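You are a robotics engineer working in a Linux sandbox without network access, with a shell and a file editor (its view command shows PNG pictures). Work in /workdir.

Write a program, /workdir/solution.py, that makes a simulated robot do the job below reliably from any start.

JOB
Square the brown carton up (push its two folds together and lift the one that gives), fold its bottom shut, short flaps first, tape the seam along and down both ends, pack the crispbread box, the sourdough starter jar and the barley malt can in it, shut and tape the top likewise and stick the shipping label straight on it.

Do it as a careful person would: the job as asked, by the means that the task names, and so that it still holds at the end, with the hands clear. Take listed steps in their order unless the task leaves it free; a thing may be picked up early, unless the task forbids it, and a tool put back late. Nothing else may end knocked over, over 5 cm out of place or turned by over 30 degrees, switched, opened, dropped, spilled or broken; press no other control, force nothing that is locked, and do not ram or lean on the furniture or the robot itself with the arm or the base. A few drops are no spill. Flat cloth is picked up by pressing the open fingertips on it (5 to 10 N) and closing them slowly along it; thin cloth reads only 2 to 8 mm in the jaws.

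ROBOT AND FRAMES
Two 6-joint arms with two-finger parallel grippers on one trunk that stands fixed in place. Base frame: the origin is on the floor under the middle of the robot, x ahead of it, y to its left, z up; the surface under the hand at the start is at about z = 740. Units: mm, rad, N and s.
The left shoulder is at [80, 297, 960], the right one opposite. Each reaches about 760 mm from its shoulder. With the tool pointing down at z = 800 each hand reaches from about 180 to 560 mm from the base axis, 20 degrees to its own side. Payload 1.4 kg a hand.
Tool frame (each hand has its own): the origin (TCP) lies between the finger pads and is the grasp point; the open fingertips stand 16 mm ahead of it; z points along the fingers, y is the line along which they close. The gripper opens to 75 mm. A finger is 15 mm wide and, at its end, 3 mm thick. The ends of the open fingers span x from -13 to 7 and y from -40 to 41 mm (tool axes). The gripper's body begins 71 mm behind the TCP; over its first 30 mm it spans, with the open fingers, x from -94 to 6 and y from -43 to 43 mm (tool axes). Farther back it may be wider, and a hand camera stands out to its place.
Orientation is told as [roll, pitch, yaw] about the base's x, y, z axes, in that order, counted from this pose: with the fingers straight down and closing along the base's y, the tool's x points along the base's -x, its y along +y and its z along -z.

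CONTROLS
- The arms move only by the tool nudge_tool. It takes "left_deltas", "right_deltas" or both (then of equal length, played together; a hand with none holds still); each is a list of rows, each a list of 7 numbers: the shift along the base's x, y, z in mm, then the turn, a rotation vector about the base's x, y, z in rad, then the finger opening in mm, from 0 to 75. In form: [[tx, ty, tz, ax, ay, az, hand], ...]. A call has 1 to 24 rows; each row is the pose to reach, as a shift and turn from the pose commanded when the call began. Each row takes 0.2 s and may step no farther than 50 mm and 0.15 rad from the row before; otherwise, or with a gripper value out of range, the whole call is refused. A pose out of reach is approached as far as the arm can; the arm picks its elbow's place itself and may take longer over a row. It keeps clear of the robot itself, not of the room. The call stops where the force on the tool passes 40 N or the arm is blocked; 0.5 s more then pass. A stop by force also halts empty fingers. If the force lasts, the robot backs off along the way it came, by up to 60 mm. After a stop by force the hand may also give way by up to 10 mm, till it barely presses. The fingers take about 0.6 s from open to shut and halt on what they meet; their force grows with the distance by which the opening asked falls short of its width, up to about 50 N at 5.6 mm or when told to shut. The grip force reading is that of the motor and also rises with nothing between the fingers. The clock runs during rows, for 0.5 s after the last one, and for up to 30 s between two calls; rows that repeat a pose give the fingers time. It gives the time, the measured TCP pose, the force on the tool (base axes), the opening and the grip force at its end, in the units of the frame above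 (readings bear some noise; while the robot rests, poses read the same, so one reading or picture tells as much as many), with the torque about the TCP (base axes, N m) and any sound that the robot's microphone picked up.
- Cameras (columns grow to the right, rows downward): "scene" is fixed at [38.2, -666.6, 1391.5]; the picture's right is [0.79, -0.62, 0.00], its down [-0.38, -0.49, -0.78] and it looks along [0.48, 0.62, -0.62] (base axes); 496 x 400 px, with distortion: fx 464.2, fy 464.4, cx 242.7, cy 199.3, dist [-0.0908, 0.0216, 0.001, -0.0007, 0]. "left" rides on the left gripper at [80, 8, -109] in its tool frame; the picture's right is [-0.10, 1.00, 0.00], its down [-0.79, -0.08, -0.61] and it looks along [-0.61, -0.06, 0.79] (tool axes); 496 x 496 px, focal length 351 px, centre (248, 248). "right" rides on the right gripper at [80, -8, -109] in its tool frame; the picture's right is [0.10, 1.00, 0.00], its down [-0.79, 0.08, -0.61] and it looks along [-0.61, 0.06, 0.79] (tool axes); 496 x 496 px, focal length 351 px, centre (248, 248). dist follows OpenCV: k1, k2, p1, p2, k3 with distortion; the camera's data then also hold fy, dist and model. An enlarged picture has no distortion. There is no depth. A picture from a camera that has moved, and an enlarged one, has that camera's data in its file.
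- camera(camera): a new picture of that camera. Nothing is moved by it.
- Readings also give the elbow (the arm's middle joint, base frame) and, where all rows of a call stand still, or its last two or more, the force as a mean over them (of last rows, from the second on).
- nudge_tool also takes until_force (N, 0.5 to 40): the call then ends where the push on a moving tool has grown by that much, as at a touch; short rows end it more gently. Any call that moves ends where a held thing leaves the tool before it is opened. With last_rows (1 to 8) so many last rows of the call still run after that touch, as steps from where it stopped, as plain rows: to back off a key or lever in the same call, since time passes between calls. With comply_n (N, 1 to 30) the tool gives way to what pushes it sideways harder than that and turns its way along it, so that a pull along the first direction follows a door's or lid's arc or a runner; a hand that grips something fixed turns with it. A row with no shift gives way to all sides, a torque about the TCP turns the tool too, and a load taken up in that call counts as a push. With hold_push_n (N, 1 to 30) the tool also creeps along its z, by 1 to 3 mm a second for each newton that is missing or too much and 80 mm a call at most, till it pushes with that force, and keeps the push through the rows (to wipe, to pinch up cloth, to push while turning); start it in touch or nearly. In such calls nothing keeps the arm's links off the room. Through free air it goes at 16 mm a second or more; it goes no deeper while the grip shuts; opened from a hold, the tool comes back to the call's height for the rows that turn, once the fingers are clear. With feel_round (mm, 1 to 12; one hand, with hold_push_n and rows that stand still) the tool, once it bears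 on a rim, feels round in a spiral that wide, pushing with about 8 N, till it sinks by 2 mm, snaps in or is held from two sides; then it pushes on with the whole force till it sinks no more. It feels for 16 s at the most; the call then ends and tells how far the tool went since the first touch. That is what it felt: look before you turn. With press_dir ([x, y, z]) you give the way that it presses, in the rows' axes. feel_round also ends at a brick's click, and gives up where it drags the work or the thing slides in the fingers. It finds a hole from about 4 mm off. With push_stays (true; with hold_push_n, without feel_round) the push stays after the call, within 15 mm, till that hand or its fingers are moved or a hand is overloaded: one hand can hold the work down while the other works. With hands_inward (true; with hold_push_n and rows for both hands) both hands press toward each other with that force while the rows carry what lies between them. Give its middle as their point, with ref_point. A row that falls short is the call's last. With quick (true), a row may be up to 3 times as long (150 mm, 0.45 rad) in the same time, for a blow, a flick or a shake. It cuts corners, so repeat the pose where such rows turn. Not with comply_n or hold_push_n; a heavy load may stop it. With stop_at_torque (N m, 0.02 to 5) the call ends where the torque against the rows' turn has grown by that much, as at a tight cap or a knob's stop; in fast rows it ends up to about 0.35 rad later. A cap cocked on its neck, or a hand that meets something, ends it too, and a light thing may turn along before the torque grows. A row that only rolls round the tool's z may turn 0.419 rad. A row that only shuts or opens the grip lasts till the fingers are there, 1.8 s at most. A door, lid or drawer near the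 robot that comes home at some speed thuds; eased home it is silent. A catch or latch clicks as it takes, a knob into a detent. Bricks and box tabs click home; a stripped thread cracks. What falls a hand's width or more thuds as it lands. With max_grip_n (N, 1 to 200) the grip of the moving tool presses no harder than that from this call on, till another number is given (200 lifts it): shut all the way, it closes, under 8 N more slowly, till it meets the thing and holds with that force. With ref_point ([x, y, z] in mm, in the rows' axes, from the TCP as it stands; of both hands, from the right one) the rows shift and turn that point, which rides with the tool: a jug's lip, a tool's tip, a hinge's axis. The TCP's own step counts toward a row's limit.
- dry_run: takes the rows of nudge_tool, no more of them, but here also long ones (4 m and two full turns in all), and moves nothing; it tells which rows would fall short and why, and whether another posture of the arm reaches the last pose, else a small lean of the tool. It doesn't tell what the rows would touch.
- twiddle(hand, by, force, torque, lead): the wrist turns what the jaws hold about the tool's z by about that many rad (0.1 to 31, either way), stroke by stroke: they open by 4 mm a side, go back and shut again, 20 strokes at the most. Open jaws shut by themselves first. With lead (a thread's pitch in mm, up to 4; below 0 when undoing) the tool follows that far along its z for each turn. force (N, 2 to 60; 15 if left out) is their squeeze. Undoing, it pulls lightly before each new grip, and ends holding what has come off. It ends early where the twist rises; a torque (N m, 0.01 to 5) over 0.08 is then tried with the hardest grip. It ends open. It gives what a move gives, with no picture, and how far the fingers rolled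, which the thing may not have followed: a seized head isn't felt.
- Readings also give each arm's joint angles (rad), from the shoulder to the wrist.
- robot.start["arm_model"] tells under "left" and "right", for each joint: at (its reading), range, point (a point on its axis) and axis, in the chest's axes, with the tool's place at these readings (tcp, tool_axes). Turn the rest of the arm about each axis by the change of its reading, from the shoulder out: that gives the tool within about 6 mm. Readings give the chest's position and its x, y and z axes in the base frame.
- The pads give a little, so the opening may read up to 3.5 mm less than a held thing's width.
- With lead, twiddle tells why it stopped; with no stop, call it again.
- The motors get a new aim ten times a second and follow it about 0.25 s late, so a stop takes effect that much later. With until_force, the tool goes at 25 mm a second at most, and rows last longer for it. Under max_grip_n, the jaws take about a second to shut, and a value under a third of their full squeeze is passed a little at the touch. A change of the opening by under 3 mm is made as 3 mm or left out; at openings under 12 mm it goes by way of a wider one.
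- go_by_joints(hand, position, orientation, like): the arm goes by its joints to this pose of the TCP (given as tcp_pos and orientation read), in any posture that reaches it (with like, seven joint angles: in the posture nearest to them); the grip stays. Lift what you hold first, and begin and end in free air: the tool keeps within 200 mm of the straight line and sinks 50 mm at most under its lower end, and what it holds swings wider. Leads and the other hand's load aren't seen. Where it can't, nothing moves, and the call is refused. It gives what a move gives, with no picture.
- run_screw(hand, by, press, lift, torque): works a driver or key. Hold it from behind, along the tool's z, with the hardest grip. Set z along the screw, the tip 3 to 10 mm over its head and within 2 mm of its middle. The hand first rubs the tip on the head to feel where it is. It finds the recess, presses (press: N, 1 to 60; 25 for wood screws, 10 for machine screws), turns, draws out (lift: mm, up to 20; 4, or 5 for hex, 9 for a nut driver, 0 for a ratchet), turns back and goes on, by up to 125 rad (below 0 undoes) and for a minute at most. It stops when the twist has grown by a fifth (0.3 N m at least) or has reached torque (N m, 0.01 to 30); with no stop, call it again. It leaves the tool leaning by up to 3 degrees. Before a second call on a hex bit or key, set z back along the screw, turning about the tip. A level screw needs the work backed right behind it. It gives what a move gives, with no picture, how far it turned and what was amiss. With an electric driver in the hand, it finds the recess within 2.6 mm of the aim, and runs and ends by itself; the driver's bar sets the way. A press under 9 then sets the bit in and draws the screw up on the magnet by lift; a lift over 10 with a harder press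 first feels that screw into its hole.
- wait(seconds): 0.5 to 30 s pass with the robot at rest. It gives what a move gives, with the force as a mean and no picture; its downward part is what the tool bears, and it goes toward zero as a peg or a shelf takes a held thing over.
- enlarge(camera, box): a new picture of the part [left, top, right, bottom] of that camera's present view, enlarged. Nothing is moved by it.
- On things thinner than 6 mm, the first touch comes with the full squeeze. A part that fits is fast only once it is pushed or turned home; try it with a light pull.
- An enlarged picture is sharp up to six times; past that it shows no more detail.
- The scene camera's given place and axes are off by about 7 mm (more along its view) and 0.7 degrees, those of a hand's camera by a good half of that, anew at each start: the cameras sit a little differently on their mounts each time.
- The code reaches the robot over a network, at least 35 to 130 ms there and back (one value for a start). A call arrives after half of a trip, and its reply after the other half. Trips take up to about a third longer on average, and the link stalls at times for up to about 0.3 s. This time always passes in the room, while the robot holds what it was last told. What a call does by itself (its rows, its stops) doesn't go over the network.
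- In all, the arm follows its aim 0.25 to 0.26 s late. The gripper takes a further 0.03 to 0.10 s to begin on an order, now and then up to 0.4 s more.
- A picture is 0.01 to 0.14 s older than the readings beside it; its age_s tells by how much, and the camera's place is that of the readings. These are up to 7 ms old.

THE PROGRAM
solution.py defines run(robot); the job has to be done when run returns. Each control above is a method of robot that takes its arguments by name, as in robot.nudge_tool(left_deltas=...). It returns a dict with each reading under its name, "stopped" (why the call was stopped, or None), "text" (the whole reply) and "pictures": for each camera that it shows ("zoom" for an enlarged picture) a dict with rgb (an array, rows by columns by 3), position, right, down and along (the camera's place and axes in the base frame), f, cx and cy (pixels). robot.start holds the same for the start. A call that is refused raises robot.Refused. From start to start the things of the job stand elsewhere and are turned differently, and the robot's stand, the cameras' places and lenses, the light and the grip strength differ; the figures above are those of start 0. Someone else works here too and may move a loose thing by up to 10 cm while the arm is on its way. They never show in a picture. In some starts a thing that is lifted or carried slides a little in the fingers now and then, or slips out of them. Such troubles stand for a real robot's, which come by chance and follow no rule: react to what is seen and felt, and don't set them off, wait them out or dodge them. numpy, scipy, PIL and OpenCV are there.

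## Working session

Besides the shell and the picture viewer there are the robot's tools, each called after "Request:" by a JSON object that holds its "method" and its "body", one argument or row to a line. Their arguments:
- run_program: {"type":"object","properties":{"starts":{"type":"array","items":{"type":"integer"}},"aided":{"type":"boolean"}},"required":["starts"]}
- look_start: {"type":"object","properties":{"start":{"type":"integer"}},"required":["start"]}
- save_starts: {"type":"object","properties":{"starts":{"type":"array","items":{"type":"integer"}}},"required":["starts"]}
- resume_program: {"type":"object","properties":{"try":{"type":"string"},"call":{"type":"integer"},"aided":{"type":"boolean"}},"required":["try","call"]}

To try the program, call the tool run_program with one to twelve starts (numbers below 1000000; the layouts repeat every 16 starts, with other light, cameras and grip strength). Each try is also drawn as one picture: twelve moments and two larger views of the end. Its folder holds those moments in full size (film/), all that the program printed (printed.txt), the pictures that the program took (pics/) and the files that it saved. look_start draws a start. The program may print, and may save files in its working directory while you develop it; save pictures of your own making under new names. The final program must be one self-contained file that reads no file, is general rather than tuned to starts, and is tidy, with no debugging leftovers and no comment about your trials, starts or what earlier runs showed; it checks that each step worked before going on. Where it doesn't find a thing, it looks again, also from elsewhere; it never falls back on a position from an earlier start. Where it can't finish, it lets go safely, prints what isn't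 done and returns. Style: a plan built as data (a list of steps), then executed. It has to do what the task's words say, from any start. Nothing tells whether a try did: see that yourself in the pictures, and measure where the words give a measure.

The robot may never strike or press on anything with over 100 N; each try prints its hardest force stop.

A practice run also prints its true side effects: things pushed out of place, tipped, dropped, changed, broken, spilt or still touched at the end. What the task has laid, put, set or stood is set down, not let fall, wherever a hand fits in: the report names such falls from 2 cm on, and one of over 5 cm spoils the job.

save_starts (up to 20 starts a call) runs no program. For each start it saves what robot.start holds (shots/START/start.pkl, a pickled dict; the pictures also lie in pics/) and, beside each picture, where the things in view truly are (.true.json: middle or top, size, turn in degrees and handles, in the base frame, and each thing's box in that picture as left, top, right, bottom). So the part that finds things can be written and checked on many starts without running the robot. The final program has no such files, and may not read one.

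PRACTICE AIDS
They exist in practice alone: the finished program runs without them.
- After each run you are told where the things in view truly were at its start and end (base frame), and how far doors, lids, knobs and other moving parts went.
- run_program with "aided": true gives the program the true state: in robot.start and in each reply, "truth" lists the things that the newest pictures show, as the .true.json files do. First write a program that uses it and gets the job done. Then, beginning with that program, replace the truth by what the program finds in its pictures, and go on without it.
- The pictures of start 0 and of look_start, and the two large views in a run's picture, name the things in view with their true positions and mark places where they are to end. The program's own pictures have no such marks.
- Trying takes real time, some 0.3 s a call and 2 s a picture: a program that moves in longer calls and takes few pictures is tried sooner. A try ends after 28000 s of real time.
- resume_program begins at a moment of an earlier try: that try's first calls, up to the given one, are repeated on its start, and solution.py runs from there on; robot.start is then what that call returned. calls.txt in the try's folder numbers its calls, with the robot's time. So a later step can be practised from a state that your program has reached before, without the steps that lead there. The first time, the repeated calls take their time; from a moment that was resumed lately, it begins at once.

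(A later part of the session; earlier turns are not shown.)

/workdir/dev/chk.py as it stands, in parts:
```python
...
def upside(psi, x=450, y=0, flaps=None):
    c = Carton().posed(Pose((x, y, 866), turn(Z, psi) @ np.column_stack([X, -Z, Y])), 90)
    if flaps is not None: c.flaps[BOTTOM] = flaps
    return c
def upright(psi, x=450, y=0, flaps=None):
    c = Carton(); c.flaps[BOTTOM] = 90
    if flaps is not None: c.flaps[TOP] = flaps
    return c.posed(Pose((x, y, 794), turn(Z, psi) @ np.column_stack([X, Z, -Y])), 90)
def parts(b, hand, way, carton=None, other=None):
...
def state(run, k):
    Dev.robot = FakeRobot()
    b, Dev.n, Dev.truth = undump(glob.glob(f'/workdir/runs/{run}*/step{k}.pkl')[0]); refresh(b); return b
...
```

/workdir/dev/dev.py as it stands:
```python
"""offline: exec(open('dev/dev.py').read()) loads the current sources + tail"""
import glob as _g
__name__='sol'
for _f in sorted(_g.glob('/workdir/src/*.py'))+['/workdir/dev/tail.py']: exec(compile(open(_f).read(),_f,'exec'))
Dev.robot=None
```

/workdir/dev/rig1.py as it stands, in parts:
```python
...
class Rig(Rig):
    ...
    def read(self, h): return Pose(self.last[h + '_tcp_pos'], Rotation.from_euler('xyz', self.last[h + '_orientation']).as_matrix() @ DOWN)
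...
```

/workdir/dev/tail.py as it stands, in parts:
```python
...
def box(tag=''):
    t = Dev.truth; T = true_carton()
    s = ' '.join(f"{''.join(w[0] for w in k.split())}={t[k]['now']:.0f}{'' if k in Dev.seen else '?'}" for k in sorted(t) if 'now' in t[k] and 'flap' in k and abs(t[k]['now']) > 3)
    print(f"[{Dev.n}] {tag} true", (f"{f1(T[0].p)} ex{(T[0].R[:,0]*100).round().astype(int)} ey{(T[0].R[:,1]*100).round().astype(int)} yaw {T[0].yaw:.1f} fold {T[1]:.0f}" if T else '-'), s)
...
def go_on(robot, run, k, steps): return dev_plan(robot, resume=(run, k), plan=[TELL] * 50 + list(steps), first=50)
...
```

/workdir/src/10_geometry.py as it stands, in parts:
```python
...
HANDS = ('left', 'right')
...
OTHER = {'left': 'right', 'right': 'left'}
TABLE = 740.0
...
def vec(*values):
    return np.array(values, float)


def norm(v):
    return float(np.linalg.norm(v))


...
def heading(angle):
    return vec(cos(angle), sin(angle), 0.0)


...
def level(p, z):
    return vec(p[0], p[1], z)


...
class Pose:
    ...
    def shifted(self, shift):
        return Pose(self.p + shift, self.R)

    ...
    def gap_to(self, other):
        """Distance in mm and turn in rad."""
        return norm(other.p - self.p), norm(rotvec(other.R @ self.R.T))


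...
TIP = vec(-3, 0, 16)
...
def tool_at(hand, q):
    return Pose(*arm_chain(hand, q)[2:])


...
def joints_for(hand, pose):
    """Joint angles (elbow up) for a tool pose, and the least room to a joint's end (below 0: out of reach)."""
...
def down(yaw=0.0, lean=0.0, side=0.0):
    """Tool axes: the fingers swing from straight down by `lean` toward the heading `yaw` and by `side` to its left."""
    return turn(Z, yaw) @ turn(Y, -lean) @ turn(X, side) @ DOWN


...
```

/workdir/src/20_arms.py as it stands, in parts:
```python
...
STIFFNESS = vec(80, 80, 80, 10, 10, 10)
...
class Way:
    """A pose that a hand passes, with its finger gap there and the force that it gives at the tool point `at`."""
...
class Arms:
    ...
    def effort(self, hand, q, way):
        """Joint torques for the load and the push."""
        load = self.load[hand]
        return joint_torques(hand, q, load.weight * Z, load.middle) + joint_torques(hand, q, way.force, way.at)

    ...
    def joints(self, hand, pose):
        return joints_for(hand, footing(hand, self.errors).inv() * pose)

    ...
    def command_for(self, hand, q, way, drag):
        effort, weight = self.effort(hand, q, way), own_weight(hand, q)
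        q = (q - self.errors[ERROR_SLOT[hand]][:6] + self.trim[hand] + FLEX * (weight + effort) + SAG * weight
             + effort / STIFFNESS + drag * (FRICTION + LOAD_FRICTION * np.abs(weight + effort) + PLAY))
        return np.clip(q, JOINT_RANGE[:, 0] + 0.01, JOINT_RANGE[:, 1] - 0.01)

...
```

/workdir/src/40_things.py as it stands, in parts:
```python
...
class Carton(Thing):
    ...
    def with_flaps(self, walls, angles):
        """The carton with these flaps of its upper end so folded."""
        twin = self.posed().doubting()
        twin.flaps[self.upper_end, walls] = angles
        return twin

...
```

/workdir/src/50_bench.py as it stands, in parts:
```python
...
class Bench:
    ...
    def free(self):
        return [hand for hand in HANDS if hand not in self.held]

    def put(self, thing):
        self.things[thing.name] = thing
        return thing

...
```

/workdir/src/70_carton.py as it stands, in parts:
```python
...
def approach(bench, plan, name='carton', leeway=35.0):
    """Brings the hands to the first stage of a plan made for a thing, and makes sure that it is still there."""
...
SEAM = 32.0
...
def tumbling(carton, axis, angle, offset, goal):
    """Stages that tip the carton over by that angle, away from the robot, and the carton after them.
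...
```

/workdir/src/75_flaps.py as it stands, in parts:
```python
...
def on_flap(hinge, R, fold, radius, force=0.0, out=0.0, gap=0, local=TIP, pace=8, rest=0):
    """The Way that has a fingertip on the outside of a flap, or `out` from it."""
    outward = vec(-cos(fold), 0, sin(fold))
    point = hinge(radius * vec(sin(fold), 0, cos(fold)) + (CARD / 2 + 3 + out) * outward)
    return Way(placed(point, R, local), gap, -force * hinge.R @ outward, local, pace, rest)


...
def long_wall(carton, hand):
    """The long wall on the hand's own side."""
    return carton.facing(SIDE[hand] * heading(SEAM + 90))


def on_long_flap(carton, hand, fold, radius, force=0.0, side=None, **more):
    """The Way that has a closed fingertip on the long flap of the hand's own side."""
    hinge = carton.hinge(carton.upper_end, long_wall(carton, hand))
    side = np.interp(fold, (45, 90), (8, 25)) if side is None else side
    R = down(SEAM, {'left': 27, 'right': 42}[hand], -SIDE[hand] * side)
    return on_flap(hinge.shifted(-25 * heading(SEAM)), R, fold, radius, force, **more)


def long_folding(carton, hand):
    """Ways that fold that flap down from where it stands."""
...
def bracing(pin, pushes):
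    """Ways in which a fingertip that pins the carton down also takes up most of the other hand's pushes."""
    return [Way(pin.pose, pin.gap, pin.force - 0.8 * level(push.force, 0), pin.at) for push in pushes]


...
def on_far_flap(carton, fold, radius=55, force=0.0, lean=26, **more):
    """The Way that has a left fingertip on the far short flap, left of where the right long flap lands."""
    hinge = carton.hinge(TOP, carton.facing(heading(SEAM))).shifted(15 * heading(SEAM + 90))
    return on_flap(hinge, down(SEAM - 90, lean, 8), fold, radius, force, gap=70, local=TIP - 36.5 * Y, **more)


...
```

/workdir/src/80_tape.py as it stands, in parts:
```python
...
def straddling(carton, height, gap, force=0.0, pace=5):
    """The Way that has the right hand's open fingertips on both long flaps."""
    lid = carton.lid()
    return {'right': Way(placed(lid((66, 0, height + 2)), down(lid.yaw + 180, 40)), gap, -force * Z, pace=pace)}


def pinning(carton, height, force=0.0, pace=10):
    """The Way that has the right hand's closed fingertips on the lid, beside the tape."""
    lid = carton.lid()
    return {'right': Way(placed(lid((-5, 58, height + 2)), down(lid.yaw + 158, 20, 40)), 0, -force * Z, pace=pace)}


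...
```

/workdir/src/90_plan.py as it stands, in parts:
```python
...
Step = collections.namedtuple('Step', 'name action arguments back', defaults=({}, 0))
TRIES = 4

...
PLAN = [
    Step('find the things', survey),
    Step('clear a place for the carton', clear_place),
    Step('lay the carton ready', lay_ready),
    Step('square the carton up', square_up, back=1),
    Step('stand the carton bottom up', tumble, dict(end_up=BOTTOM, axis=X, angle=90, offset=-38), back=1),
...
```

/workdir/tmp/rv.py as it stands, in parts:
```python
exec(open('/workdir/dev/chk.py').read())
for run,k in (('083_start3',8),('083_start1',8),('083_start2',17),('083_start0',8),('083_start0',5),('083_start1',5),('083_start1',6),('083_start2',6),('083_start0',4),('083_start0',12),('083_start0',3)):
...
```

```bash
cd /workdir; cat > tmp/t1.py <<'E'
exec(open('/workdir/dev/chk.py').read())
b=state('085_start0','6'); c=upside(32,450,34,[0,92,0,92]); b.put(c)
for pinh in HANDS:
  hand=OTHER[pinh]
  for F in (16,20,22,26):
    pushes,pin=long_folding(c,hand),on_long_flap(c,pinh,91,48,F)
    T=[b.arms.effort(pinh,joints_for(pinh,w.pose)[0],w) for w in bracing(pin,pushes)]
    print(pinh,F,np.abs(T).max(0).round(2), np.round(T[0],2))
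c2=upright(32,450,34)
w=on_far_flap(c2,100,55,24); print('far',b.arms.effort('left',joints_for('left',w.pose)[0],w).round(2))
w=straddling(c,0,50,22)['right']; print('straddle',b.arms.effort('right',joints_for('right',w.pose)[0],w).round(2))
w=straddling(c2,0,50,22)['right']; print('straddle',b.arms.effort('right',joints_for('right',w.pose)[0],w).round(2))
w=pinning(c,0,18)['right']; print('pin',b.arms.effort('right',joints_for('right',w.pose)[0],w).round(2))
for lean in (20,27,35,42):
  for side in (0,10,25):
    hinge = c.hinge(c.upper_end, long_wall(c, 'right'))
    R=down(SEAM,lean,side); w=on_flap(hinge.shifted(-25*heading(SEAM)),R,91,48,26)
    print(lean,side,[round(float(x),2) for x in parts(b,'right',w,c.with_flaps(long_wall(c,'right'),90),long_folding(c,'left')[-1])[:5]], b.arms.effort('right',joints_for('right',w.pose)[0],w).round(2))
E
python3 tmp/t1.py
```

```text
left 16 [0.7 6.7 6.  2.1 0.4 0.3] [-0.1  6.7  6.   2.1 -0.1 -0.3]
left 20 [0.6 8.3 7.5 2.6 0.4 0.3] [-0.1  8.3  7.5  2.6 -0.1 -0.3]
left 22 [0.6 9.2 8.3 2.9 0.4 0.4] [-0.1  9.2  8.2  2.9 -0.1 -0.3]
left 26 [ 0.6 10.8  9.8  3.4  0.4  0.4] [-0.1 10.8  9.7  3.4 -0.1 -0.4]
right 16 [1.9 7.3 5.9 2.  1.1 0.2] [-0.1  7.3  5.8  1.9  1.1 -0.2]
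right 20 [1.9 9.2 7.3 2.5 1.4 0.3] [-0.2  9.2  7.2  2.4  1.3 -0.3]
right 22 [ 1.9 10.1  8.   2.8  1.5  0.3] [-0.2 10.1  8.   2.7  1.4 -0.3]
right 26 [ 1.8 11.9  9.5  3.2  1.7  0.4] [-0.2 11.9  9.4  3.2  1.7 -0.3]
far [-1.7 10.7  6.3  0.9  1.4 -0.4]
straddle [ 0.   9.4  8.2  2.9 -0.3 -0. ]
straddle [ 0.   9.4  7.5  2.9 -0.3  0. ]
pin [ 0.   8.7  5.7  1.2  1.8 -0.5]
20 0 [0.52, 28.77, 189.07, 120.39, 11.62] [-0.2 12.1  7.8  1.3  0.  -0. ]
20 10 [0.54, 27.86, 189.01, 123.98, 30.81] [-0.2 12.1  7.8  1.3  0.8 -0.2]
20 25 [0.53, 24.36, 188.72, 125.29, 48.73] [-0.2 11.9  7.5  0.9  2.  -0.4]
27 0 [0.75, 27.78, 188.88, 153.46, 10.31] [-0.2 12.1  8.6  2.1 -0.  -0. ]
27 10 [0.78, 26.91, 188.82, 154.54, 29.62] [-0.2 12.1  8.6  2.1  0.8 -0.2]
27 25 [0.76, 23.6, 188.54, 153.93, 48.73] [-0.2 11.9  8.2  1.7  1.9 -0.4]
35 0 [1.01, 25.91, 188.59, 164.76, 7.73] [-0.2 12.1  9.4  2.9 -0.1 -0. ]
35 10 [1.03, 25.11, 188.54, 165.55, 31.22] [-0.2 12.1  9.4  3.   0.7 -0.2]
35 25 [1.01, 22.07, 188.28, 165.0, 48.73] [-0.2 11.9  8.9  2.5  1.8 -0.4]
42 0 [1.22, 23.65, 188.28, 163.05, 11.17] [-0.2 12.1  9.9  3.7 -0.1 -0. ]
42 10 [1.24, 22.93, 188.24, 172.69, 30.28] [-0.2 12.1  9.9  3.7  0.6 -0.2]
42 25 [1.05, 20.17, 181.94, 172.27, 48.74] [-0.2 11.9  9.4  3.2  1.7 -0.3]
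```

```bash
cd /workdir; rm -f tmp/a.png; ls runs/085_start5/film; python3 dev/mont.py 085_start5 d=film c=4 s=0.7
```

```text
00_0s.png
01_18s.png
02_43s.png
03_65s.png
04_90s.png
05_116s.png
06_152s.png
07_183s.png
08_223s.png
09_274s.png
10_329s.png
11_379s.png
/workdir/runs/085_start5 12 (1792, 840)
```

```bash
cd /workdir; cat > tmp/t1.py <<'E'
exec(open('/workdir/dev/chk.py').read())
b=state('085_start0','6'); c=upside(32,450,34,[0,92,0,92]); b.put(c); a=b.arms
def lead(h,w):
    q=a.joints(h,w.pose)[0]; cmd=tool_at(h,a.command_for(h,q,w,np.zeros(6))); free=tool_at(h,a.command_for(h,q,Way(w.pose),np.zeros(6)))
    s,an=free.gap_to(cmd); return f'{s:.0f}mm {an:.2f}rad tip {norm(cmd(TIP)-free(TIP)):.0f} dq {(a.effort(h,q,w)/STIFFNESS).round(2).tolist()}'
for F in (13,16,20,22,26):
    pushes,pin=long_folding(c,'left'),on_long_flap(c,'right',91,48,F)
    for w in bracing(pin,pushes)[:3]: print(F,lead('right',w))
c2=upright(32,450,34)
print('far',lead('left',on_far_flap(c2,100,55,24)))
pin=on_far_flap(c2,100,55,24)
for w in bracing(pin,long_folding(c2,'right')): print(' far braced',lead('left',w))
print('straddle',lead('right',straddling(c,0,50,22)['right']),lead('right',straddling(c2,0,50,22)['right']))
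E
python3 tmp/t1.py; grep -B6 -A4 "was blocked" runs/083_start2/log.txt | cut -c1-200;  grep -B3 -A2 "was blocked" runs/042_start4/log.txt runs/041_start4/log.txt runs/053_start4/log.txt| cut -c1-220; sed -n 165,169p runs/085_start0/calls.txt
```

```text
13 92mm 0.31rad tip 97 dq [-0.0, 0.08, 0.06, 0.16, 0.09, -0.02]
13 92mm 0.31rad tip 97 dq [-0.0, 0.08, 0.06, 0.16, 0.09, -0.02]
13 91mm 0.31rad tip 96 dq [0.01, 0.08, 0.06, 0.16, 0.05, -0.01]
16 113mm 0.38rad tip 119 dq [-0.0, 0.09, 0.07, 0.19, 0.11, -0.02]
16 113mm 0.38rad tip 119 dq [-0.0, 0.09, 0.07, 0.19, 0.11, -0.02]
16 111mm 0.38rad tip 117 dq [0.01, 0.09, 0.07, 0.2, 0.07, -0.01]
20 139mm 0.48rad tip 147 dq [-0.0, 0.12, 0.09, 0.24, 0.13, -0.03]
20 139mm 0.48rad tip 147 dq [-0.0, 0.12, 0.09, 0.24, 0.13, -0.03]
20 138mm 0.48rad tip 145 dq [0.01, 0.12, 0.09, 0.24, 0.09, -0.02]
22 152mm 0.53rad tip 160 dq [-0.0, 0.13, 0.1, 0.26, 0.15, -0.03]
22 152mm 0.53rad tip 160 dq [-0.0, 0.13, 0.1, 0.26, 0.15, -0.03]
22 151mm 0.52rad tip 159 dq [0.01, 0.13, 0.1, 0.27, 0.11, -0.02]
26 178mm 0.62rad tip 187 dq [-0.0, 0.15, 0.12, 0.31, 0.17, -0.04]
26 178mm 0.62rad tip 187 dq [-0.0, 0.15, 0.12, 0.31, 0.17, -0.04]
26 176mm 0.62rad tip 185 dq [0.01, 0.15, 0.12, 0.32, 0.13, -0.03]
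far 117mm 0.35rad tip 123 dq [-0.02, 0.13, 0.08, 0.09, 0.14, -0.04]
 far braced 117mm 0.35rad tip 123 dq [-0.02, 0.13, 0.08, 0.09, 0.14, -0.04]
 far braced 117mm 0.35rad tip 123 dq [-0.02, 0.13, 0.08, 0.09, 0.14, -0.04]
 far braced 103mm 0.28rad tip 107 dq [-0.01, 0.13, 0.07, 0.04, 0.12, -0.03]
 far braced 92mm 0.23rad tip 95 dq [-0.01, 0.13, 0.06, -0.0, 0.1, -0.03]
 far braced 92mm 0.23rad tip 96 dq [-0.01, 0.13, 0.06, -0.0, 0.1, -0.03]
 far braced 95mm 0.24rad tip 99 dq [-0.01, 0.13, 0.07, 0.01, 0.11, -0.03]
 far braced 99mm 0.26rad tip 103 dq [-0.01, 0.13, 0.07, 0.02, 0.11, -0.03]
 far braced 106mm 0.30rad tip 110 dq [-0.02, 0.13, 0.07, 0.05, 0.12, -0.04]
 far braced 118mm 0.35rad tip 124 dq [-0.02, 0.13, 0.08, 0.09, 0.14, -0.04]
straddle 149mm 0.53rad tip 157 dq [0.0, 0.12, 0.1, 0.28, -0.03, -0.0] 154mm 0.52rad tip 162 dq [0.0, 0.12, 0.09, 0.28, -0.03, -0.0]
[377]  l tip=[487.0 84.2 1014.0] e=[9.2 10.4 -32.1] eR=[3.6 2.2 3.5] F=[7.9 1.1 -3.3] gap=21.8
  [378] >> right hand out of reach, approached as far as the arm can: row 1 (row 1: the arm would meet the robot's body; short by 24.0 mm and 0.07 rad)
  [379] >> right hand out of reach, approached as far as the arm can: row 1 (row 1: the arm would meet the robot's body; short by 6.0 mm and 0.0 rad)
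[382]  r tip=[362.4 69.9 888.9] e=[-1.8 5.1 1.9] eR=[1.0 -0.4 -0.2] F=[0.0 -1.5 -3.1] gap=49.6
[384]  r tip=[360.6 68.1 887.9] e=[-1.4 -1.8 -1.3] eR=[-0.6 0.3 -0.0] F=[-0.2 0.2 0.5] gap=0.0
[387]  l tip=[239.7 39.8 961.8] e=[-25.1 12.6 -64.7] eR=[7.8 15.1 -0.3] F=[4.1 -1.1 -2.1] gap=21.8
  [390] >> stopped in row 2 (right hand): the arm was blocked (hand on something outside); the commanded pose is now the measured one
[390]  r tip=[484.5 4.0 854.3] e=[0.0 0.0 0.0] eR=[0.0 0.0 0.0] F=[0.6 -0.3 -0.5] gap=0.0
Traceback (most recent call last):
  File "solution.py", line 2176, in dev_plan
    try: plan[k][1](bench, **plan[k][2])
--
    ~~~~~~~~^^^^^^^^^^^^^^^^^^^^^^^^^^^^^^^^^^^^^^^^^^^^^^^
  File "solution.py", line 2156, in run_stages
    try: _run(self, *stages, **k)
         ~~~~^^^^^^^^^^^^^^^^^^^^
  File "solution.py", line 462, in run
    raise Trouble(reply['stopped'].split(';')[0])
<run_path>.Trouble: stopped in row 2 (right hand): the arm was blocked (hand on something outside)

runs/042_start4/log.txt-[62]  r tip=[438.9 -161.8 755.2] e=[-2.8 -2.1 -3.5] eR=[-1.9 0.3 0.5] F=[1.9 -26.3 -2.5] gap=42.3
runs/042_start4/log.txt-26 left [112.    0.5] [ 121.   24.   -2.  -92. -413.  103.]
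runs/042_start4/log.txt-26 right [130.4   0.5] [ 131.  -43.  -18. -114. -433.  118.]
runs/042_start4/log.txt:  [63] >> stopped in row 6 (right hand): the arm was blocked (hand on something outside); the commanded pose is now the measured one
runs/042_start4/log.txt-[63]  l tip=[443.7 187.4 745.2] e=[0.0 0.0 0.0] eR=[0.0 0.0 0.0] F=[0.6 2.7 1.2] gap=0.0
runs/042_start4/log.txt-[63]  r tip=[440.2 -160.9 756.5] e=[0.0 0.0 0.0] eR=[0.0 0.0 0.0] F=[-0.6 -2.0 -0.5] gap=40.2
--
runs/042_start4/log.txt-         ~~~~^^^^^^^^^^^^^^^^^^^^
runs/042_start4/log.txt-  File "solution.py", line 443, in run
runs/042_start4/log.txt-    raise Trouble(reply['stopped'].split(';')[0])
runs/042_start4/log.txt:<run_path>.Trouble: stopped in row 6 (right hand): the arm was blocked (hand on something outside)
runs/042_start4/log.txt-
--
runs/041_start4/log.txt-[57]  r tip=[440.5 -183.0 757.5] e=[-1.1 0.2 0.5] eR=[0.3 0.3 -0.2] F=[1.2 -0.6 2.1] gap=39.9
runs/041_start4/log.txt-[58]  l tip=[442.5 190.7 743.8] e=[-2.3 2.2 1.9] eR=[0.4 0.6 0.4] F=[-8.4 4.9 8.2] gap=0.0
runs/041_start4/log.txt-[59]  l tip=[442.5 190.6 743.6] e=[-2.3 2.1 1.8] eR=[0.2 0.6 0.4] F=[-10.9 5.8 10.9] gap=0.0
runs/041_start4/log.txt:  [60] >> stopped in row 16 (left hand): the arm was blocked (hand on something outside); the commanded pose is now the measured one
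runs/041_start4/log.txt-[60]  l tip=[444.9 186.3 745.3] e=[0.0 0.0 0.0] eR=[0.0 0.0 0.0] F=[0.3 3.8 2.0] gap=0.0
runs/041_start4/log.txt-[60]  r tip=[439.8 -162.2 761.3] e=[0.0 0.0 0.0] eR=[0.0 0.0 0.0] F=[0.7 -2.3 -0.1] gap=40.2
--
runs/041_start4/log.txt-         ~~~~^^^^^^^^^^^^^^^^^^^^
runs/041_start4/log.txt-  File "solution.py", line 443, in run
runs/041_start4/log.txt-    raise Trouble(reply['stopped'].split(';')[0])
runs/041_start4/log.txt:<run_path>.Trouble: stopped in row 16 (left hand): the arm was blocked (hand on something outside)
runs/041_start4/log.txt-
--
runs/053_start4/log.txt-[153]  l tip=[434.4 -157.8 1098.1] e=[-2.0 -1.7 2.4] eR=[-0.3 -0.5 -0.9] F=[-5.2 4.8 -2.3] gap=59.7
runs/053_start4/log.txt-[154]  l tip=[436.1 -156.8 1095.8] e=[-0.6 -0.7 0.1] eR=[0.0 0.4 0.0] F=[0.0 1.1 1.2] gap=59.7
runs/053_start4/log.txt-[155]  l tip=[436.7 -156.7 1095.4] e=[-0.1 -0.6 -0.2] eR=[0.0 0.5 0.3] F=[-0.7 1.0 3.5] gap=21.9
runs/053_start4/log.txt:  [156] >> stopped in row 4 (left hand): the arm was blocked; the commanded pose is now the measured one
runs/053_start4/log.txt-[156]  l tip=[431.3 -152.1 1060.5] e=[0.0 0.0 0.0] eR=[0.0 0.0 0.0] F=[-0.3 0.0 -0.2] gap=21.9
runs/053_start4/log.txt-[156]  r tip=[398.7 -129.0 1135.0] e=[0.0 0.0 0.0] eR=[0.0 0.0 0.0] F=[0.1 0.2 -1.4] gap=60.0
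--
runs/053_start4/log.txt-         ~~~~^^^^^^^^^^^^^^^^^^^^
runs/053_start4/log.txt-  File "solution.py", line 443, in run
runs/053_start4/log.txt-    raise Trouble(reply['stopped'].split(';')[0])
runs/053_start4/log.txt:<run_path>.Trouble: stopped in row 4 (left hand): the arm was blocked
runs/053_start4/log.txt-
165 298.1 s nudge_tool
166 299.5 s nudge_tool
167 300.8 s nudge_tool
168 302.5 s nudge_tool
169 303.5 s nudge_tool
```

View /workdir/tmp/a.png

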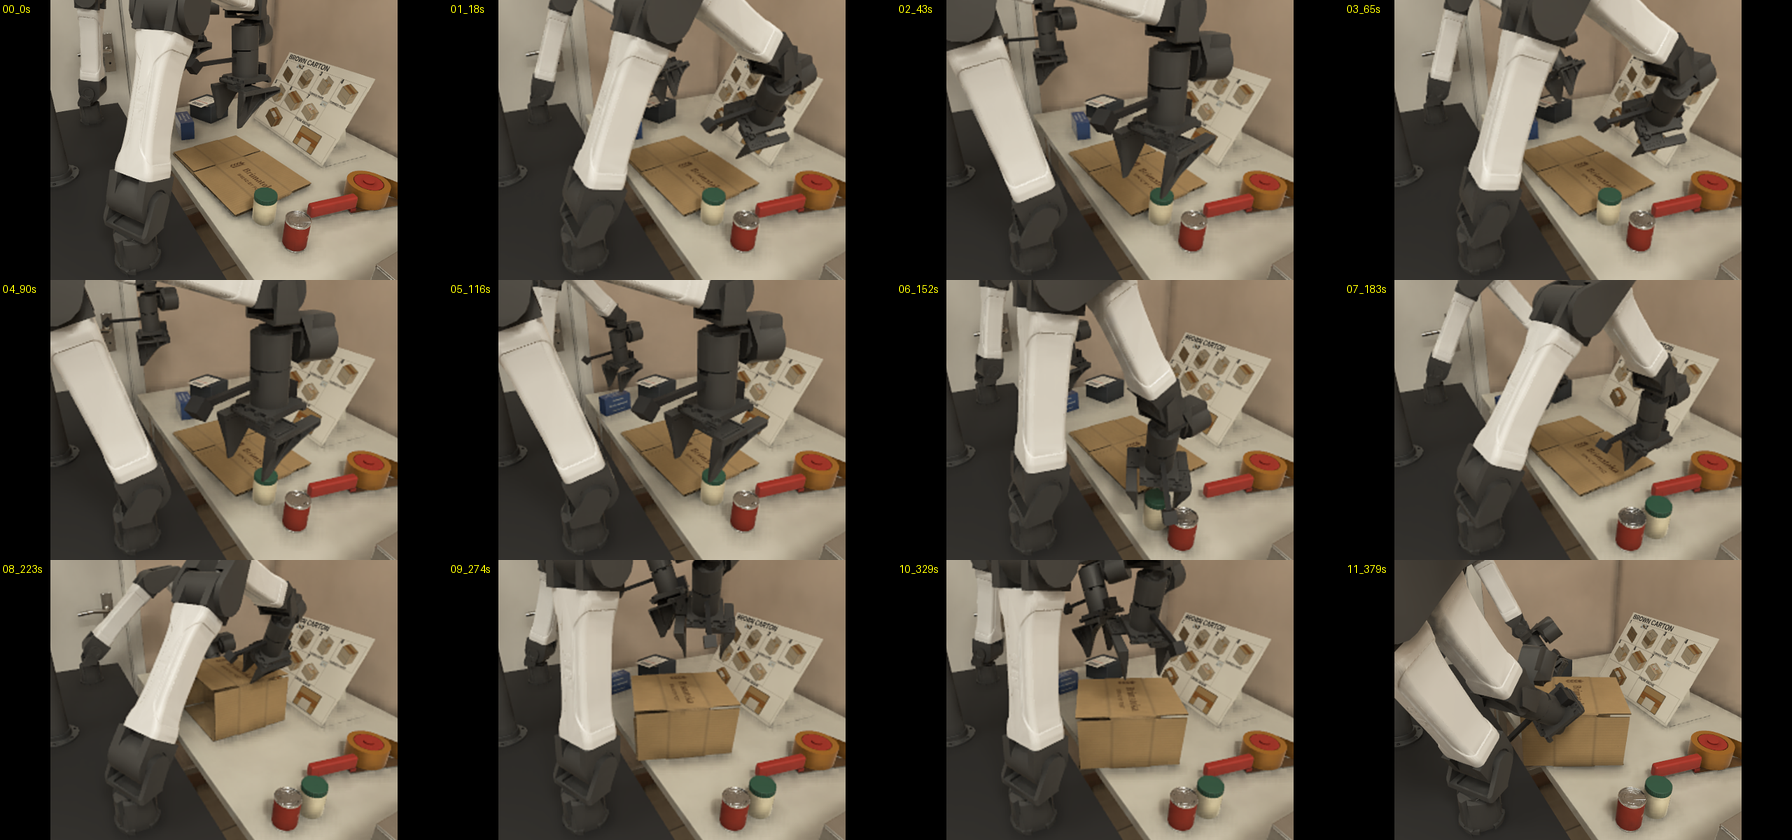

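```bash
cd /workdir; cat > dev/exp.py <<'E'
def run(robot):
    go_on(robot, '085_start5', 4, [SPLIT, PLAN[4]._replace(back=0), Step('stop', lambda b: 1/0)])
E
sed -i 's/^TRIES = 4/TRIES = 4/' src/90_plan.py; cat >> dev/exp.py <<'E'
TRIES = 1
E
dev/build
```

```text
2560 lines
```

Request:
{"method": "resume_program", "body": {
  "try": "085_start5",
  "call": 144,
  "aided": true
}}

```text
start 5: the program ran to its end; ended at 274 s after 21 calls; force stops 0; side effects: none; picture: runs/086_start5/film.png
truly, at the start (base frame, mm): brown carton middle [413.0, 90.0, 742.0], turned -86.0 degrees; crispbread box middle [372.0, 318.0, 773.0], turned 81.0 degrees; brown carton inside top [368.0, 87.0, 818.0], turned -86.0 degrees; sourdough starter jar middle [368.0, -205.0, 776.0], turned 147.0 degrees; barley malt can middle [381.0, -303.0, 775.0], turned 63.0 degrees; shipping label middle [495.0, 415.0, 815.0], turned -67.0 degrees; brown carton back bottom flap middle [336.0, -66.0, 751.0], turned to 0.0 degrees (shut 90.0, open 0.0); brown carton right bottom flap middle [343.0, -101.0, 744.0], turned to -0.0 degrees (shut 90.0, open 0.0); brown carton back wall middle [425.0, -59.0, 751.0], turned to 178.0 degrees (shut 90.0, open 0.0); brown carton right wall middle [427.0, -94.0, 744.0], turned to 2.0 degrees (shut 90.0, open 0.0); brown carton left bottom flap middle [326.0, 119.0, 748.0], turned to 0.0 degrees (shut 90.0, open 0.0); brown carton right top flap middle [512.0, -88.0, 744.0], turned to -0.0 degrees (shut 90.0, open 0.0); brown carton back top flap middle [513.0, -52.0, 751.0], turned to 0.0 degrees (shut 90.0, open 0.0); brown carton front bottom flap middle [324.0, 83.0, 742.0], turned to 0.0 degrees (shut 90.0, open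 0.0); brown carton left wall middle [410.0, 125.0, 748.0], turned to 2.0 degrees (shut 90.0, open 0.0); brown carton left top flap middle [495.0, 132.0, 748.0], turned to 0.0 degrees (shut 90.0, open 0.0)
truly, at the end (base frame, mm): brown carton middle [381.0, 4.0, 866.0], turned -84.0 degrees; crispbread box middle [322.0, 368.0, 773.0], turned 15.0 degrees; brown carton inside top [457.0, 12.0, 911.0], turned -84.0 degrees; sourdough starter jar middle [399.0, -332.0, 776.0], turned 111.0 degrees; barley malt can middle [332.0, -333.0, 775.0], turned 63.0 degrees; shipping label middle [495.0, 415.0, 815.0], turned -67.0 degrees; brown carton front bottom flap middle [381.0, 4.0, 955.0], turned to 0.4 degrees (shut 90.0, open 0.0); brown carton right bottom flap middle [469.0, -114.0, 951.0], turned to 0.0 degrees (shut 90.0, open 0.0); brown carton left bottom flap middle [445.0, 108.0, 951.0], turned to 0.1 degrees (shut 90.0, open 0.0); brown carton right wall middle [469.0, -114.0, 866.0], turned to 78.2 degrees (shut 90.0, open 0.0); brown carton back bottom flap middle [534.0, -10.0, 955.0], turned to 0.0 degrees (shut 90.0, open 0.0); brown carton left wall middle [445.0, 108.0, 866.0], turned to 78.2 degrees (shut 90.0, open 0.0); brown carton back wall middle [534.0, -10.0, 866.0], turned to 101.8 degrees (shut 90.0, open 0.0); brown carton right top flap middle [469.0, -114.0, 782.0], turned to -0.0 degrees (shut 90.0, open 0.0); brown carton front top flap middle [380.0, 4.0, 778.0], turned to -0.3 degrees (shut 90.0, open 0.0); brown carton left top flap middle [445.0, 107.0, 782.0], turned to 1.2 degrees (shut 90.0, open 0.0)
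truly, parts that move: brown carton back bottom flap turns from 90 (shut) to 0 (open) degrees: 0 at the start, 0 to 0 on the way, 0 at the end; brown carton right bottom flap turns from 90 (shut) to 0 (open) degrees: -0 at the start, -0 to -0 on the way, 0 at the end; brown carton back wall turns from 90 (shut) to 0 (open) degrees: 178 at the start, 56.7 to 178 on the way, 101.8 at the end; brown carton right wall turns from 90 (shut) to 0 (open) degrees: 2 at the start, 2 to 123.3 on the way, 78.2 at the end; brown carton left bottom flap turns from 90 (shut) to 0 (open) degrees: 0 at the start, 0 to 0.1 on the way, 0.1 at the end; brown carton right top flap turns from 90 (shut) to 0 (open) degrees: -0 at the start, -0 to -0 on the way, -0 at the end; brown carton back top flap turns from 90 (shut) to 0 (open) degrees: 0 at the start, 0 to 3.6 on the way, 1.6 at the end; brown carton front bottom flap turns from 90 (shut) to 0 (open) degrees: 0 at the start, 0 to 0.4 on the way, 0.4 at the end
```

```bash
cd /workdir; cut -c1-200 runs/086_start5/log.txt | sed -n 1,70p
```

```text
== step 50 after call 144 clock 242.7 real 0 split
== step 51 after call 144 clock 242.7 real 0 stand the carton bottom up
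[145]  l tip=[389.2 163.9 983.1] e=[-1.0 -0.5 1.2] eR=[0.3 -0.3 -0.1] F=[4.3 -1.3 1.0] gap=0.0
[145]  r tip=[402.4 -12.9 964.4] e=[-0.4 -2.2 0.8] eR=[-0.2 -0.3 -0.2] F=[5.0 3.3 1.4] gap=0.0
[146]  l tip=[407.2 216.6 830.6] e=[-2.8 -0.6 -2.4] eR=[-0.4 0.6 0.1] F=[0.7 0.2 1.4] gap=0.0
[146]  r tip=[419.4 -73.6 828.6] e=[-1.4 -0.1 -4.2] eR=[-0.2 0.8 0.4] F=[0.7 -0.8 2.2] gap=0.0
[149] see carton [453.3 72.8 818.0] yaw -87.9 fold 83 flaps [[0, 0, 0, 0], [0, 0, 0, 0]] | err [-1.3 0.5 -0.8] 0.2deg fold 84  m=0.97 moved 1
[150]  l tip=[406.5 197.1 814.5] e=[-4.1 0.3 -3.3] eR=[0.2 0.9 -0.3] F=[0.3 1.4 3.7] gap=0.0
[150]  r tip=[419.0 -54.0 817.4] e=[-0.8 0.0 -0.4] eR=[-0.3 0.5 -0.1] F=[-2.8 -2.0 1.5] gap=0.0
[150]  true [454.7 72.4 818.7] ex[   4 -100    0] ey[100   4   0] yaw -87.7 fold 84 
[151]  l tip=[407.2 183.7 816.5] e=[-3.8 -1.0 -1.4] eR=[-0.2 0.7 -0.6] F=[-1.0 7.6 3.8] gap=0.0
[151]  r tip=[423.3 -42.9 821.6] e=[3.7 -0.9 3.4] eR=[0.2 -0.7 -0.3] F=[-3.7 -8.6 2.7] gap=0.0
[151]  true [456.6 71.5 817.7] ex[   5 -100    0] ey[100   5   0] yaw -87.1 fold 84 
[152]  l tip=[416.0 184.0 869.9] e=[4.6 -0.8 1.7] eR=[0.1 -1.3 -0.3] F=[0.7 4.6 -3.7] gap=0.0
[152]  r tip=[427.3 -39.9 873.4] e=[7.5 1.9 5.0] eR=[0.9 -2.0 -0.1] F=[0.4 -4.0 -3.3] gap=0.0
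[152]  true [459.6 70.4 855.6] ex[   2 -100    0] ey[ 94   2 -33] yaw -88.8 fold 89 
[153]  l tip=[413.6 183.7 940.9] e=[2.2 -1.1 -0.8] eR=[-0.3 -0.5 -0.1] F=[-5.7 2.5 -1.3] gap=0.0
[153]  r tip=[422.7 -40.1 942.6] e=[3.0 1.8 0.8] eR=[0.6 -1.1 0.2] F=[-6.1 -5.3 -2.7] gap=0.0
[153]  true [401.9 67.4 897.1] ex[   2 -100    6] ey[-26  -6 -96] yaw -88.8 fold 90 
[154]  l tip=[378.7 112.4 940.1] e=[0.1 -1.0 -1.5] eR=[-0.1 -0.8 -0.5] F=[-7.0 6.4 -2.4] gap=0.0
[154]  r tip=[380.9 -114.1 939.7] e=[2.3 -0.7 -1.9] eR=[0.1 -0.5 -0.4] F=[4.1 -3.4 0.2] gap=0.0
[154]  true [356.7 -4.2 898.0] ex[   0 -100    3] ey[-43  -3 -90] yaw -89.9 fold 89 
[155]  l tip=[376.8 111.1 941.8] e=[-1.6 -2.3 0.2] eR=[-0.4 0.1 -0.3] F=[-6.2 3.9 -1.9] gap=0.0
[155]  r tip=[378.6 -114.3 940.5] e=[0.1 -0.9 -1.1] eR=[0.3 0.1 -0.2] F=[2.5 -2.2 -0.2] gap=0.0
[155]  true [378.7 -4.1 893.7] ex[   7 -100    0] ey[-10  -1 -99] yaw -86.0 fold 84 
[156]  l tip=[375.0 111.5 928.1] e=[-3.3 -1.9 0.3] eR=[-0.2 0.8 -0.3] F=[0.4 5.0 1.9] gap=0.0
[156]  r tip=[379.9 -113.3 928.8] e=[1.4 0.1 1.0] eR=[0.4 -0.1 -0.1] F=[0.4 -3.7 1.0] gap=0.0
[156]  true [376.3 -4.9 881.2] ex[   9 -100    2] ey[-16  -3 -99] yaw -84.8 fold 83 
[157]  l tip=[403.4 110.8 923.2] e=[-3.2 -2.6 0.1] eR=[-0.3 0.7 -0.3] F=[-8.1 3.4 -1.3] gap=0.0
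[157]  r tip=[410.6 -111.8 923.9] e=[3.5 1.6 0.8] eR=[0.5 -0.7 -0.3] F=[-5.7 -3.7 -2.3] gap=0.0
[157]  true [407.0 -3.5 876.9] ex[ 10 -99   2] ey[-13  -3 -99] yaw -84.3 fold 82 
[158]  l tip=[428.3 110.0 916.4] e=[-3.0 -3.3 1.3] eR=[-0.7 0.6 -0.3] F=[-8.5 3.6 -1.0] gap=0.0
[158]  r tip=[434.9 -112.4 916.4] e=[3.2 1.0 1.2] eR=[0.6 -0.7 -0.3] F=[-6.3 -3.9 -1.9] gap=0.0
[158]  true [436.5 -4.4 870.9] ex[ 10 -99   2] ey[  -4   -2 -100] yaw -84.3 fold 80 
[159]  l tip=[448.5 109.4 910.8] e=[-6.2 -3.9 6.9] eR=[-1.1 1.1 -0.1] F=[-9.2 3.9 2.9] gap=0.0
[159]  r tip=[455.5 -111.0 909.7] e=[0.4 2.2 5.8] eR=[1.2 -0.2 0.0] F=[-7.8 -3.0 0.5] gap=0.0
[159]  true [457.6 -3.2 866.0] ex[ 11 -99   0] ey[   0    0 -100] yaw -83.7 fold 78 btf=4
[160]  l tip=[452.1 118.7 911.0] e=[-2.8 -2.5 7.1] eR=[-1.4 0.6 0.2] F=[-0.5 -0.8 -0.2] gap=0.0
[160]  r tip=[456.6 -118.2 909.3] e=[1.5 3.0 5.4] eR=[1.4 -0.1 -0.2] F=[2.0 0.3 -0.2] gap=0.0
[160]  true [457.6 -3.1 866.0] ex[ 11 -99   0] ey[   0    0 -100] yaw -83.7 fold 78 
[161]  l tip=[458.6 144.8 918.2] e=[3.4 -3.4 9.2] eR=[-1.5 -0.7 0.2] F=[-0.6 -0.5 -2.5] gap=0.0
[161]  r tip=[457.9 -146.6 912.3] e=[2.7 1.6 3.3] eR=[1.4 -0.6 -0.6] F=[1.4 0.1 -2.7] gap=0.0
[161]  true [457.6 -3.1 866.0] ex[ 11 -99   0] ey[   0    0 -100] yaw -83.7 fold 78 
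[162]  l tip=[380.7 53.7 1030.6] e=[-1.6 -1.5 1.2] eR=[-0.1 -0.2 -0.2] F=[4.6 -2.7 1.9] gap=74.9
[162]  r tip=[389.8 -100.0 1010.8] e=[-1.1 -0.3 -0.2] eR=[-0.3 -0.1 -0.1] F=[4.4 1.2 3.4] gap=74.9
[165] see carton [456.9 -1.6 865.7] yaw -83.7 fold 78 flaps [[0, 0, 0, 0], [0, 0, 0, 0]] | err [-0.7 1.5 -0.3] 0.0deg fold 78  m=0.89 moved 2
== step 52 after call 165 clock 274.0 real 43 stop
TROUBLE 52 ZeroDivisionError('division by zero') <lambda>:2559
[165]  true [457.6 -3.1 866.0] ex[ 11 -99   0] ey[   0    0 -100] yaw -83.7 fold 78 
Error Traceback (most recent call last):
  File "solution.py", line 2519, in dev_plan
    try: left = carry_out(bench, [wrapped(k, s) for k, s in enumerate(plan[:stop])], (Trouble, robot.Refused, ValueError))
                ~~~~~~~~~^^^^^^^^^^^^^^^^^^^^^^^^^^^^^^^^^^^^^^^^^^^^^^^^^^^^^^^^^^^^^^^^^^^^^^^^^^^^^^^^^^^^^^^^^^^^^^^^^
  File "solution.py", line 2343, in carry_out
    step.action(bench, **step.arguments)
    ~~~~~~~~~~~^^^^^^^^^^^^^^^^^^^^^^^^^
  File "solution.py", line 2512, in action
    try: step.action(b, **kw)
         ~~~~~~~~~~~^^^^^^^^^
  File "solution.py", line 2559, in <lambda>
    go_on(robot, '085_start5', 4, [SPLIT, PLAN[4]._replace(back=0), Step('stop', lambda b: 1/0)])
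                                                                                           ~^~
ZeroDivisionError: division by zero

== step 99 after call 165 clock 274.0 real 43 END FAILED
```

```bash
cd /workdir; ls runs/086_start5/film; cat > dev/exp.py <<'E'
def only(b):
    goal = level(vec(max(455.0, b.edge + 100), 0), TABLE)
    stages = approach(b, lambda carton: tumbling(carton, X, 90, -38, goal)[0])
    b.arms.run(*stages[1:8]); box()
    b.arms.run(*stages[8:]); box()
def run(robot):
    go_on(robot, '085_start5', 4, [Step('x', only)])
TRIES = 1
E
dev/build
```

```text
00_0s.png
01_18s.png
02_33s.png
03_56s.png
04_79s.png
05_99s.png
06_124s.png
07_143s.png
08_172s.png
09_207s.png
10_239s.png
11_274s.png
2565 lines
```

Request:
{"method": "resume_program", "body": {
  "try": "085_start5",
  "call": 144,
  "aided": true
}}

```text
start 5: the program ran to its end; ended at 263 s after 8 calls; force stops 0; side effects: none; picture: runs/087_start5/film.png
truly, at the start (base frame, mm): brown carton middle [413.0, 90.0, 742.0], turned -86.0 degrees; crispbread box middle [372.0, 318.0, 773.0], turned 81.0 degrees; brown carton inside top [368.0, 87.0, 818.0], turned -86.0 degrees; sourdough starter jar middle [368.0, -205.0, 776.0], turned 147.0 degrees; barley malt can middle [381.0, -303.0, 775.0], turned 63.0 degrees; shipping label middle [495.0, 415.0, 815.0], turned -67.0 degrees; brown carton back bottom flap middle [336.0, -66.0, 751.0], turned to 0.0 degrees (shut 90.0, open 0.0); brown carton right bottom flap middle [343.0, -101.0, 744.0], turned to -0.0 degrees (shut 90.0, open 0.0); brown carton back wall middle [425.0, -59.0, 751.0], turned to 178.0 degrees (shut 90.0, open 0.0); brown carton right wall middle [427.0, -94.0, 744.0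], turned to 2.0 degrees (shut 90.0, open 0.0); brown carton left bottom flap middle [326.0, 119.0, 748.0], turned to 0.0 degrees (shut 90.0, open 0.0); brown carton right top flap middle [512.0, -88.0, 744.0], turned to -0.0 degrees (shut 90.0, open 0.0); brown carton back top flap middle [513.0, -52.0, 751.0], turned to 0.0 degrees (shut 90.0, open 0.0); brown carton front bottom flap middle [324.0, 83.0, 742.0], turned to 0.0 degrees (shut 90.0, open 0.0); brown carton left wall middle [410.0, 125.0, 748.0], turned to 2.0 degrees (shut 90.0, open 0.0); brown carton left top flap middle [495.0, 132.0, 748.0], turned to 0.0 degrees (shut 90.0, open 0.0)
truly, at the end (base frame, mm): brown carton middle [368.0, -1.0, 866.0], turned -89.0 degrees; crispbread box middle [322.0, 368.0, 773.0], turned 15.0 degrees; brown carton inside top [445.0, 1.0, 911.0], turned -89.0 degrees; sourdough starter jar middle [399.0, -332.0, 776.0], turned 111.0 degrees; barley malt can middle [332.0, -333.0, 775.0], turned 63.0 degrees; shipping label middle [495.0, 415.0, 815.0], turned -67.0 degrees; brown carton right bottom flap middle [447.0, -113.0, 951.0], turned to 0.9 degrees (shut 90.0, open 0.0); brown carton left bottom flap middle [442.0, 110.0, 951.0], turned to 0.5 degrees (shut 90.0, open 0.0); brown carton left wall middle [442.0, 110.0, 866.0], turned to 87.7 degrees (shut 90.0, open 0.0); brown carton right wall middle [448.0, -113.0, 866.0], turned to 87.7 degrees (shut 90.0, open 0.0); brown carton left top flap middle [442.0, 109.0, 782.0], turned to 1.2 degrees (shut 90.0, open 0.0); brown carton right top flap middle [447.0, -113.0, 782.0], turned to -0.0 degrees (shut 90.0, open 0.0); brown carton back bottom flap middle [522.0, -3.0, 955.0], turned to 0.0 degrees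 (shut 90.0, open 0.0); brown carton back wall middle [522.0, -3.0, 866.0], turned to 92.3 degrees (shut 90.0, open 0.0); brown carton front bottom flap middle [368.0, -1.0, 955.0], turned to 0.4 degrees (shut 90.0, open 0.0); brown carton back top flap middle [520.0, -3.0, 778.0], turned to 2.0 degrees (shut 90.0, open 0.0)
truly, parts that move: brown carton back bottom flap turns from 90 (shut) to 0 (open) degrees: 0 at the start, 0 to 0 on the way, 0 at the end; brown carton right bottom flap turns from 90 (shut) to 0 (open) degrees: -0 at the start, -0 to 0.9 on the way, 0.9 at the end; brown carton back wall turns from 90 (shut) to 0 (open) degrees: 178 at the start, 90.6 to 178 on the way, 92.3 at the end; brown carton right wall turns from 90 (shut) to 0 (open) degrees: 2 at the start, 2 to 89.4 on the way, 87.7 at the end; brown carton left bottom flap turns from 90 (shut) to 0 (open) degrees: 0 at the start, 0 to 0.5 on the way, 0.5 at the end; brown carton right top flap turns from 90 (shut) to 0 (open) degrees: -0 at the start, -0 to -0 on the way, -0 at the end; brown carton back top flap turns from 90 (shut) to 0 (open) degrees: 0 at the start, 0 to 2 on the way, 2 at the end; brown carton front bottom flap turns from 90 (shut) to 0 (open) degrees: 0 at the start, 0 to 0.4 on the way, 0.4 at the end
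```

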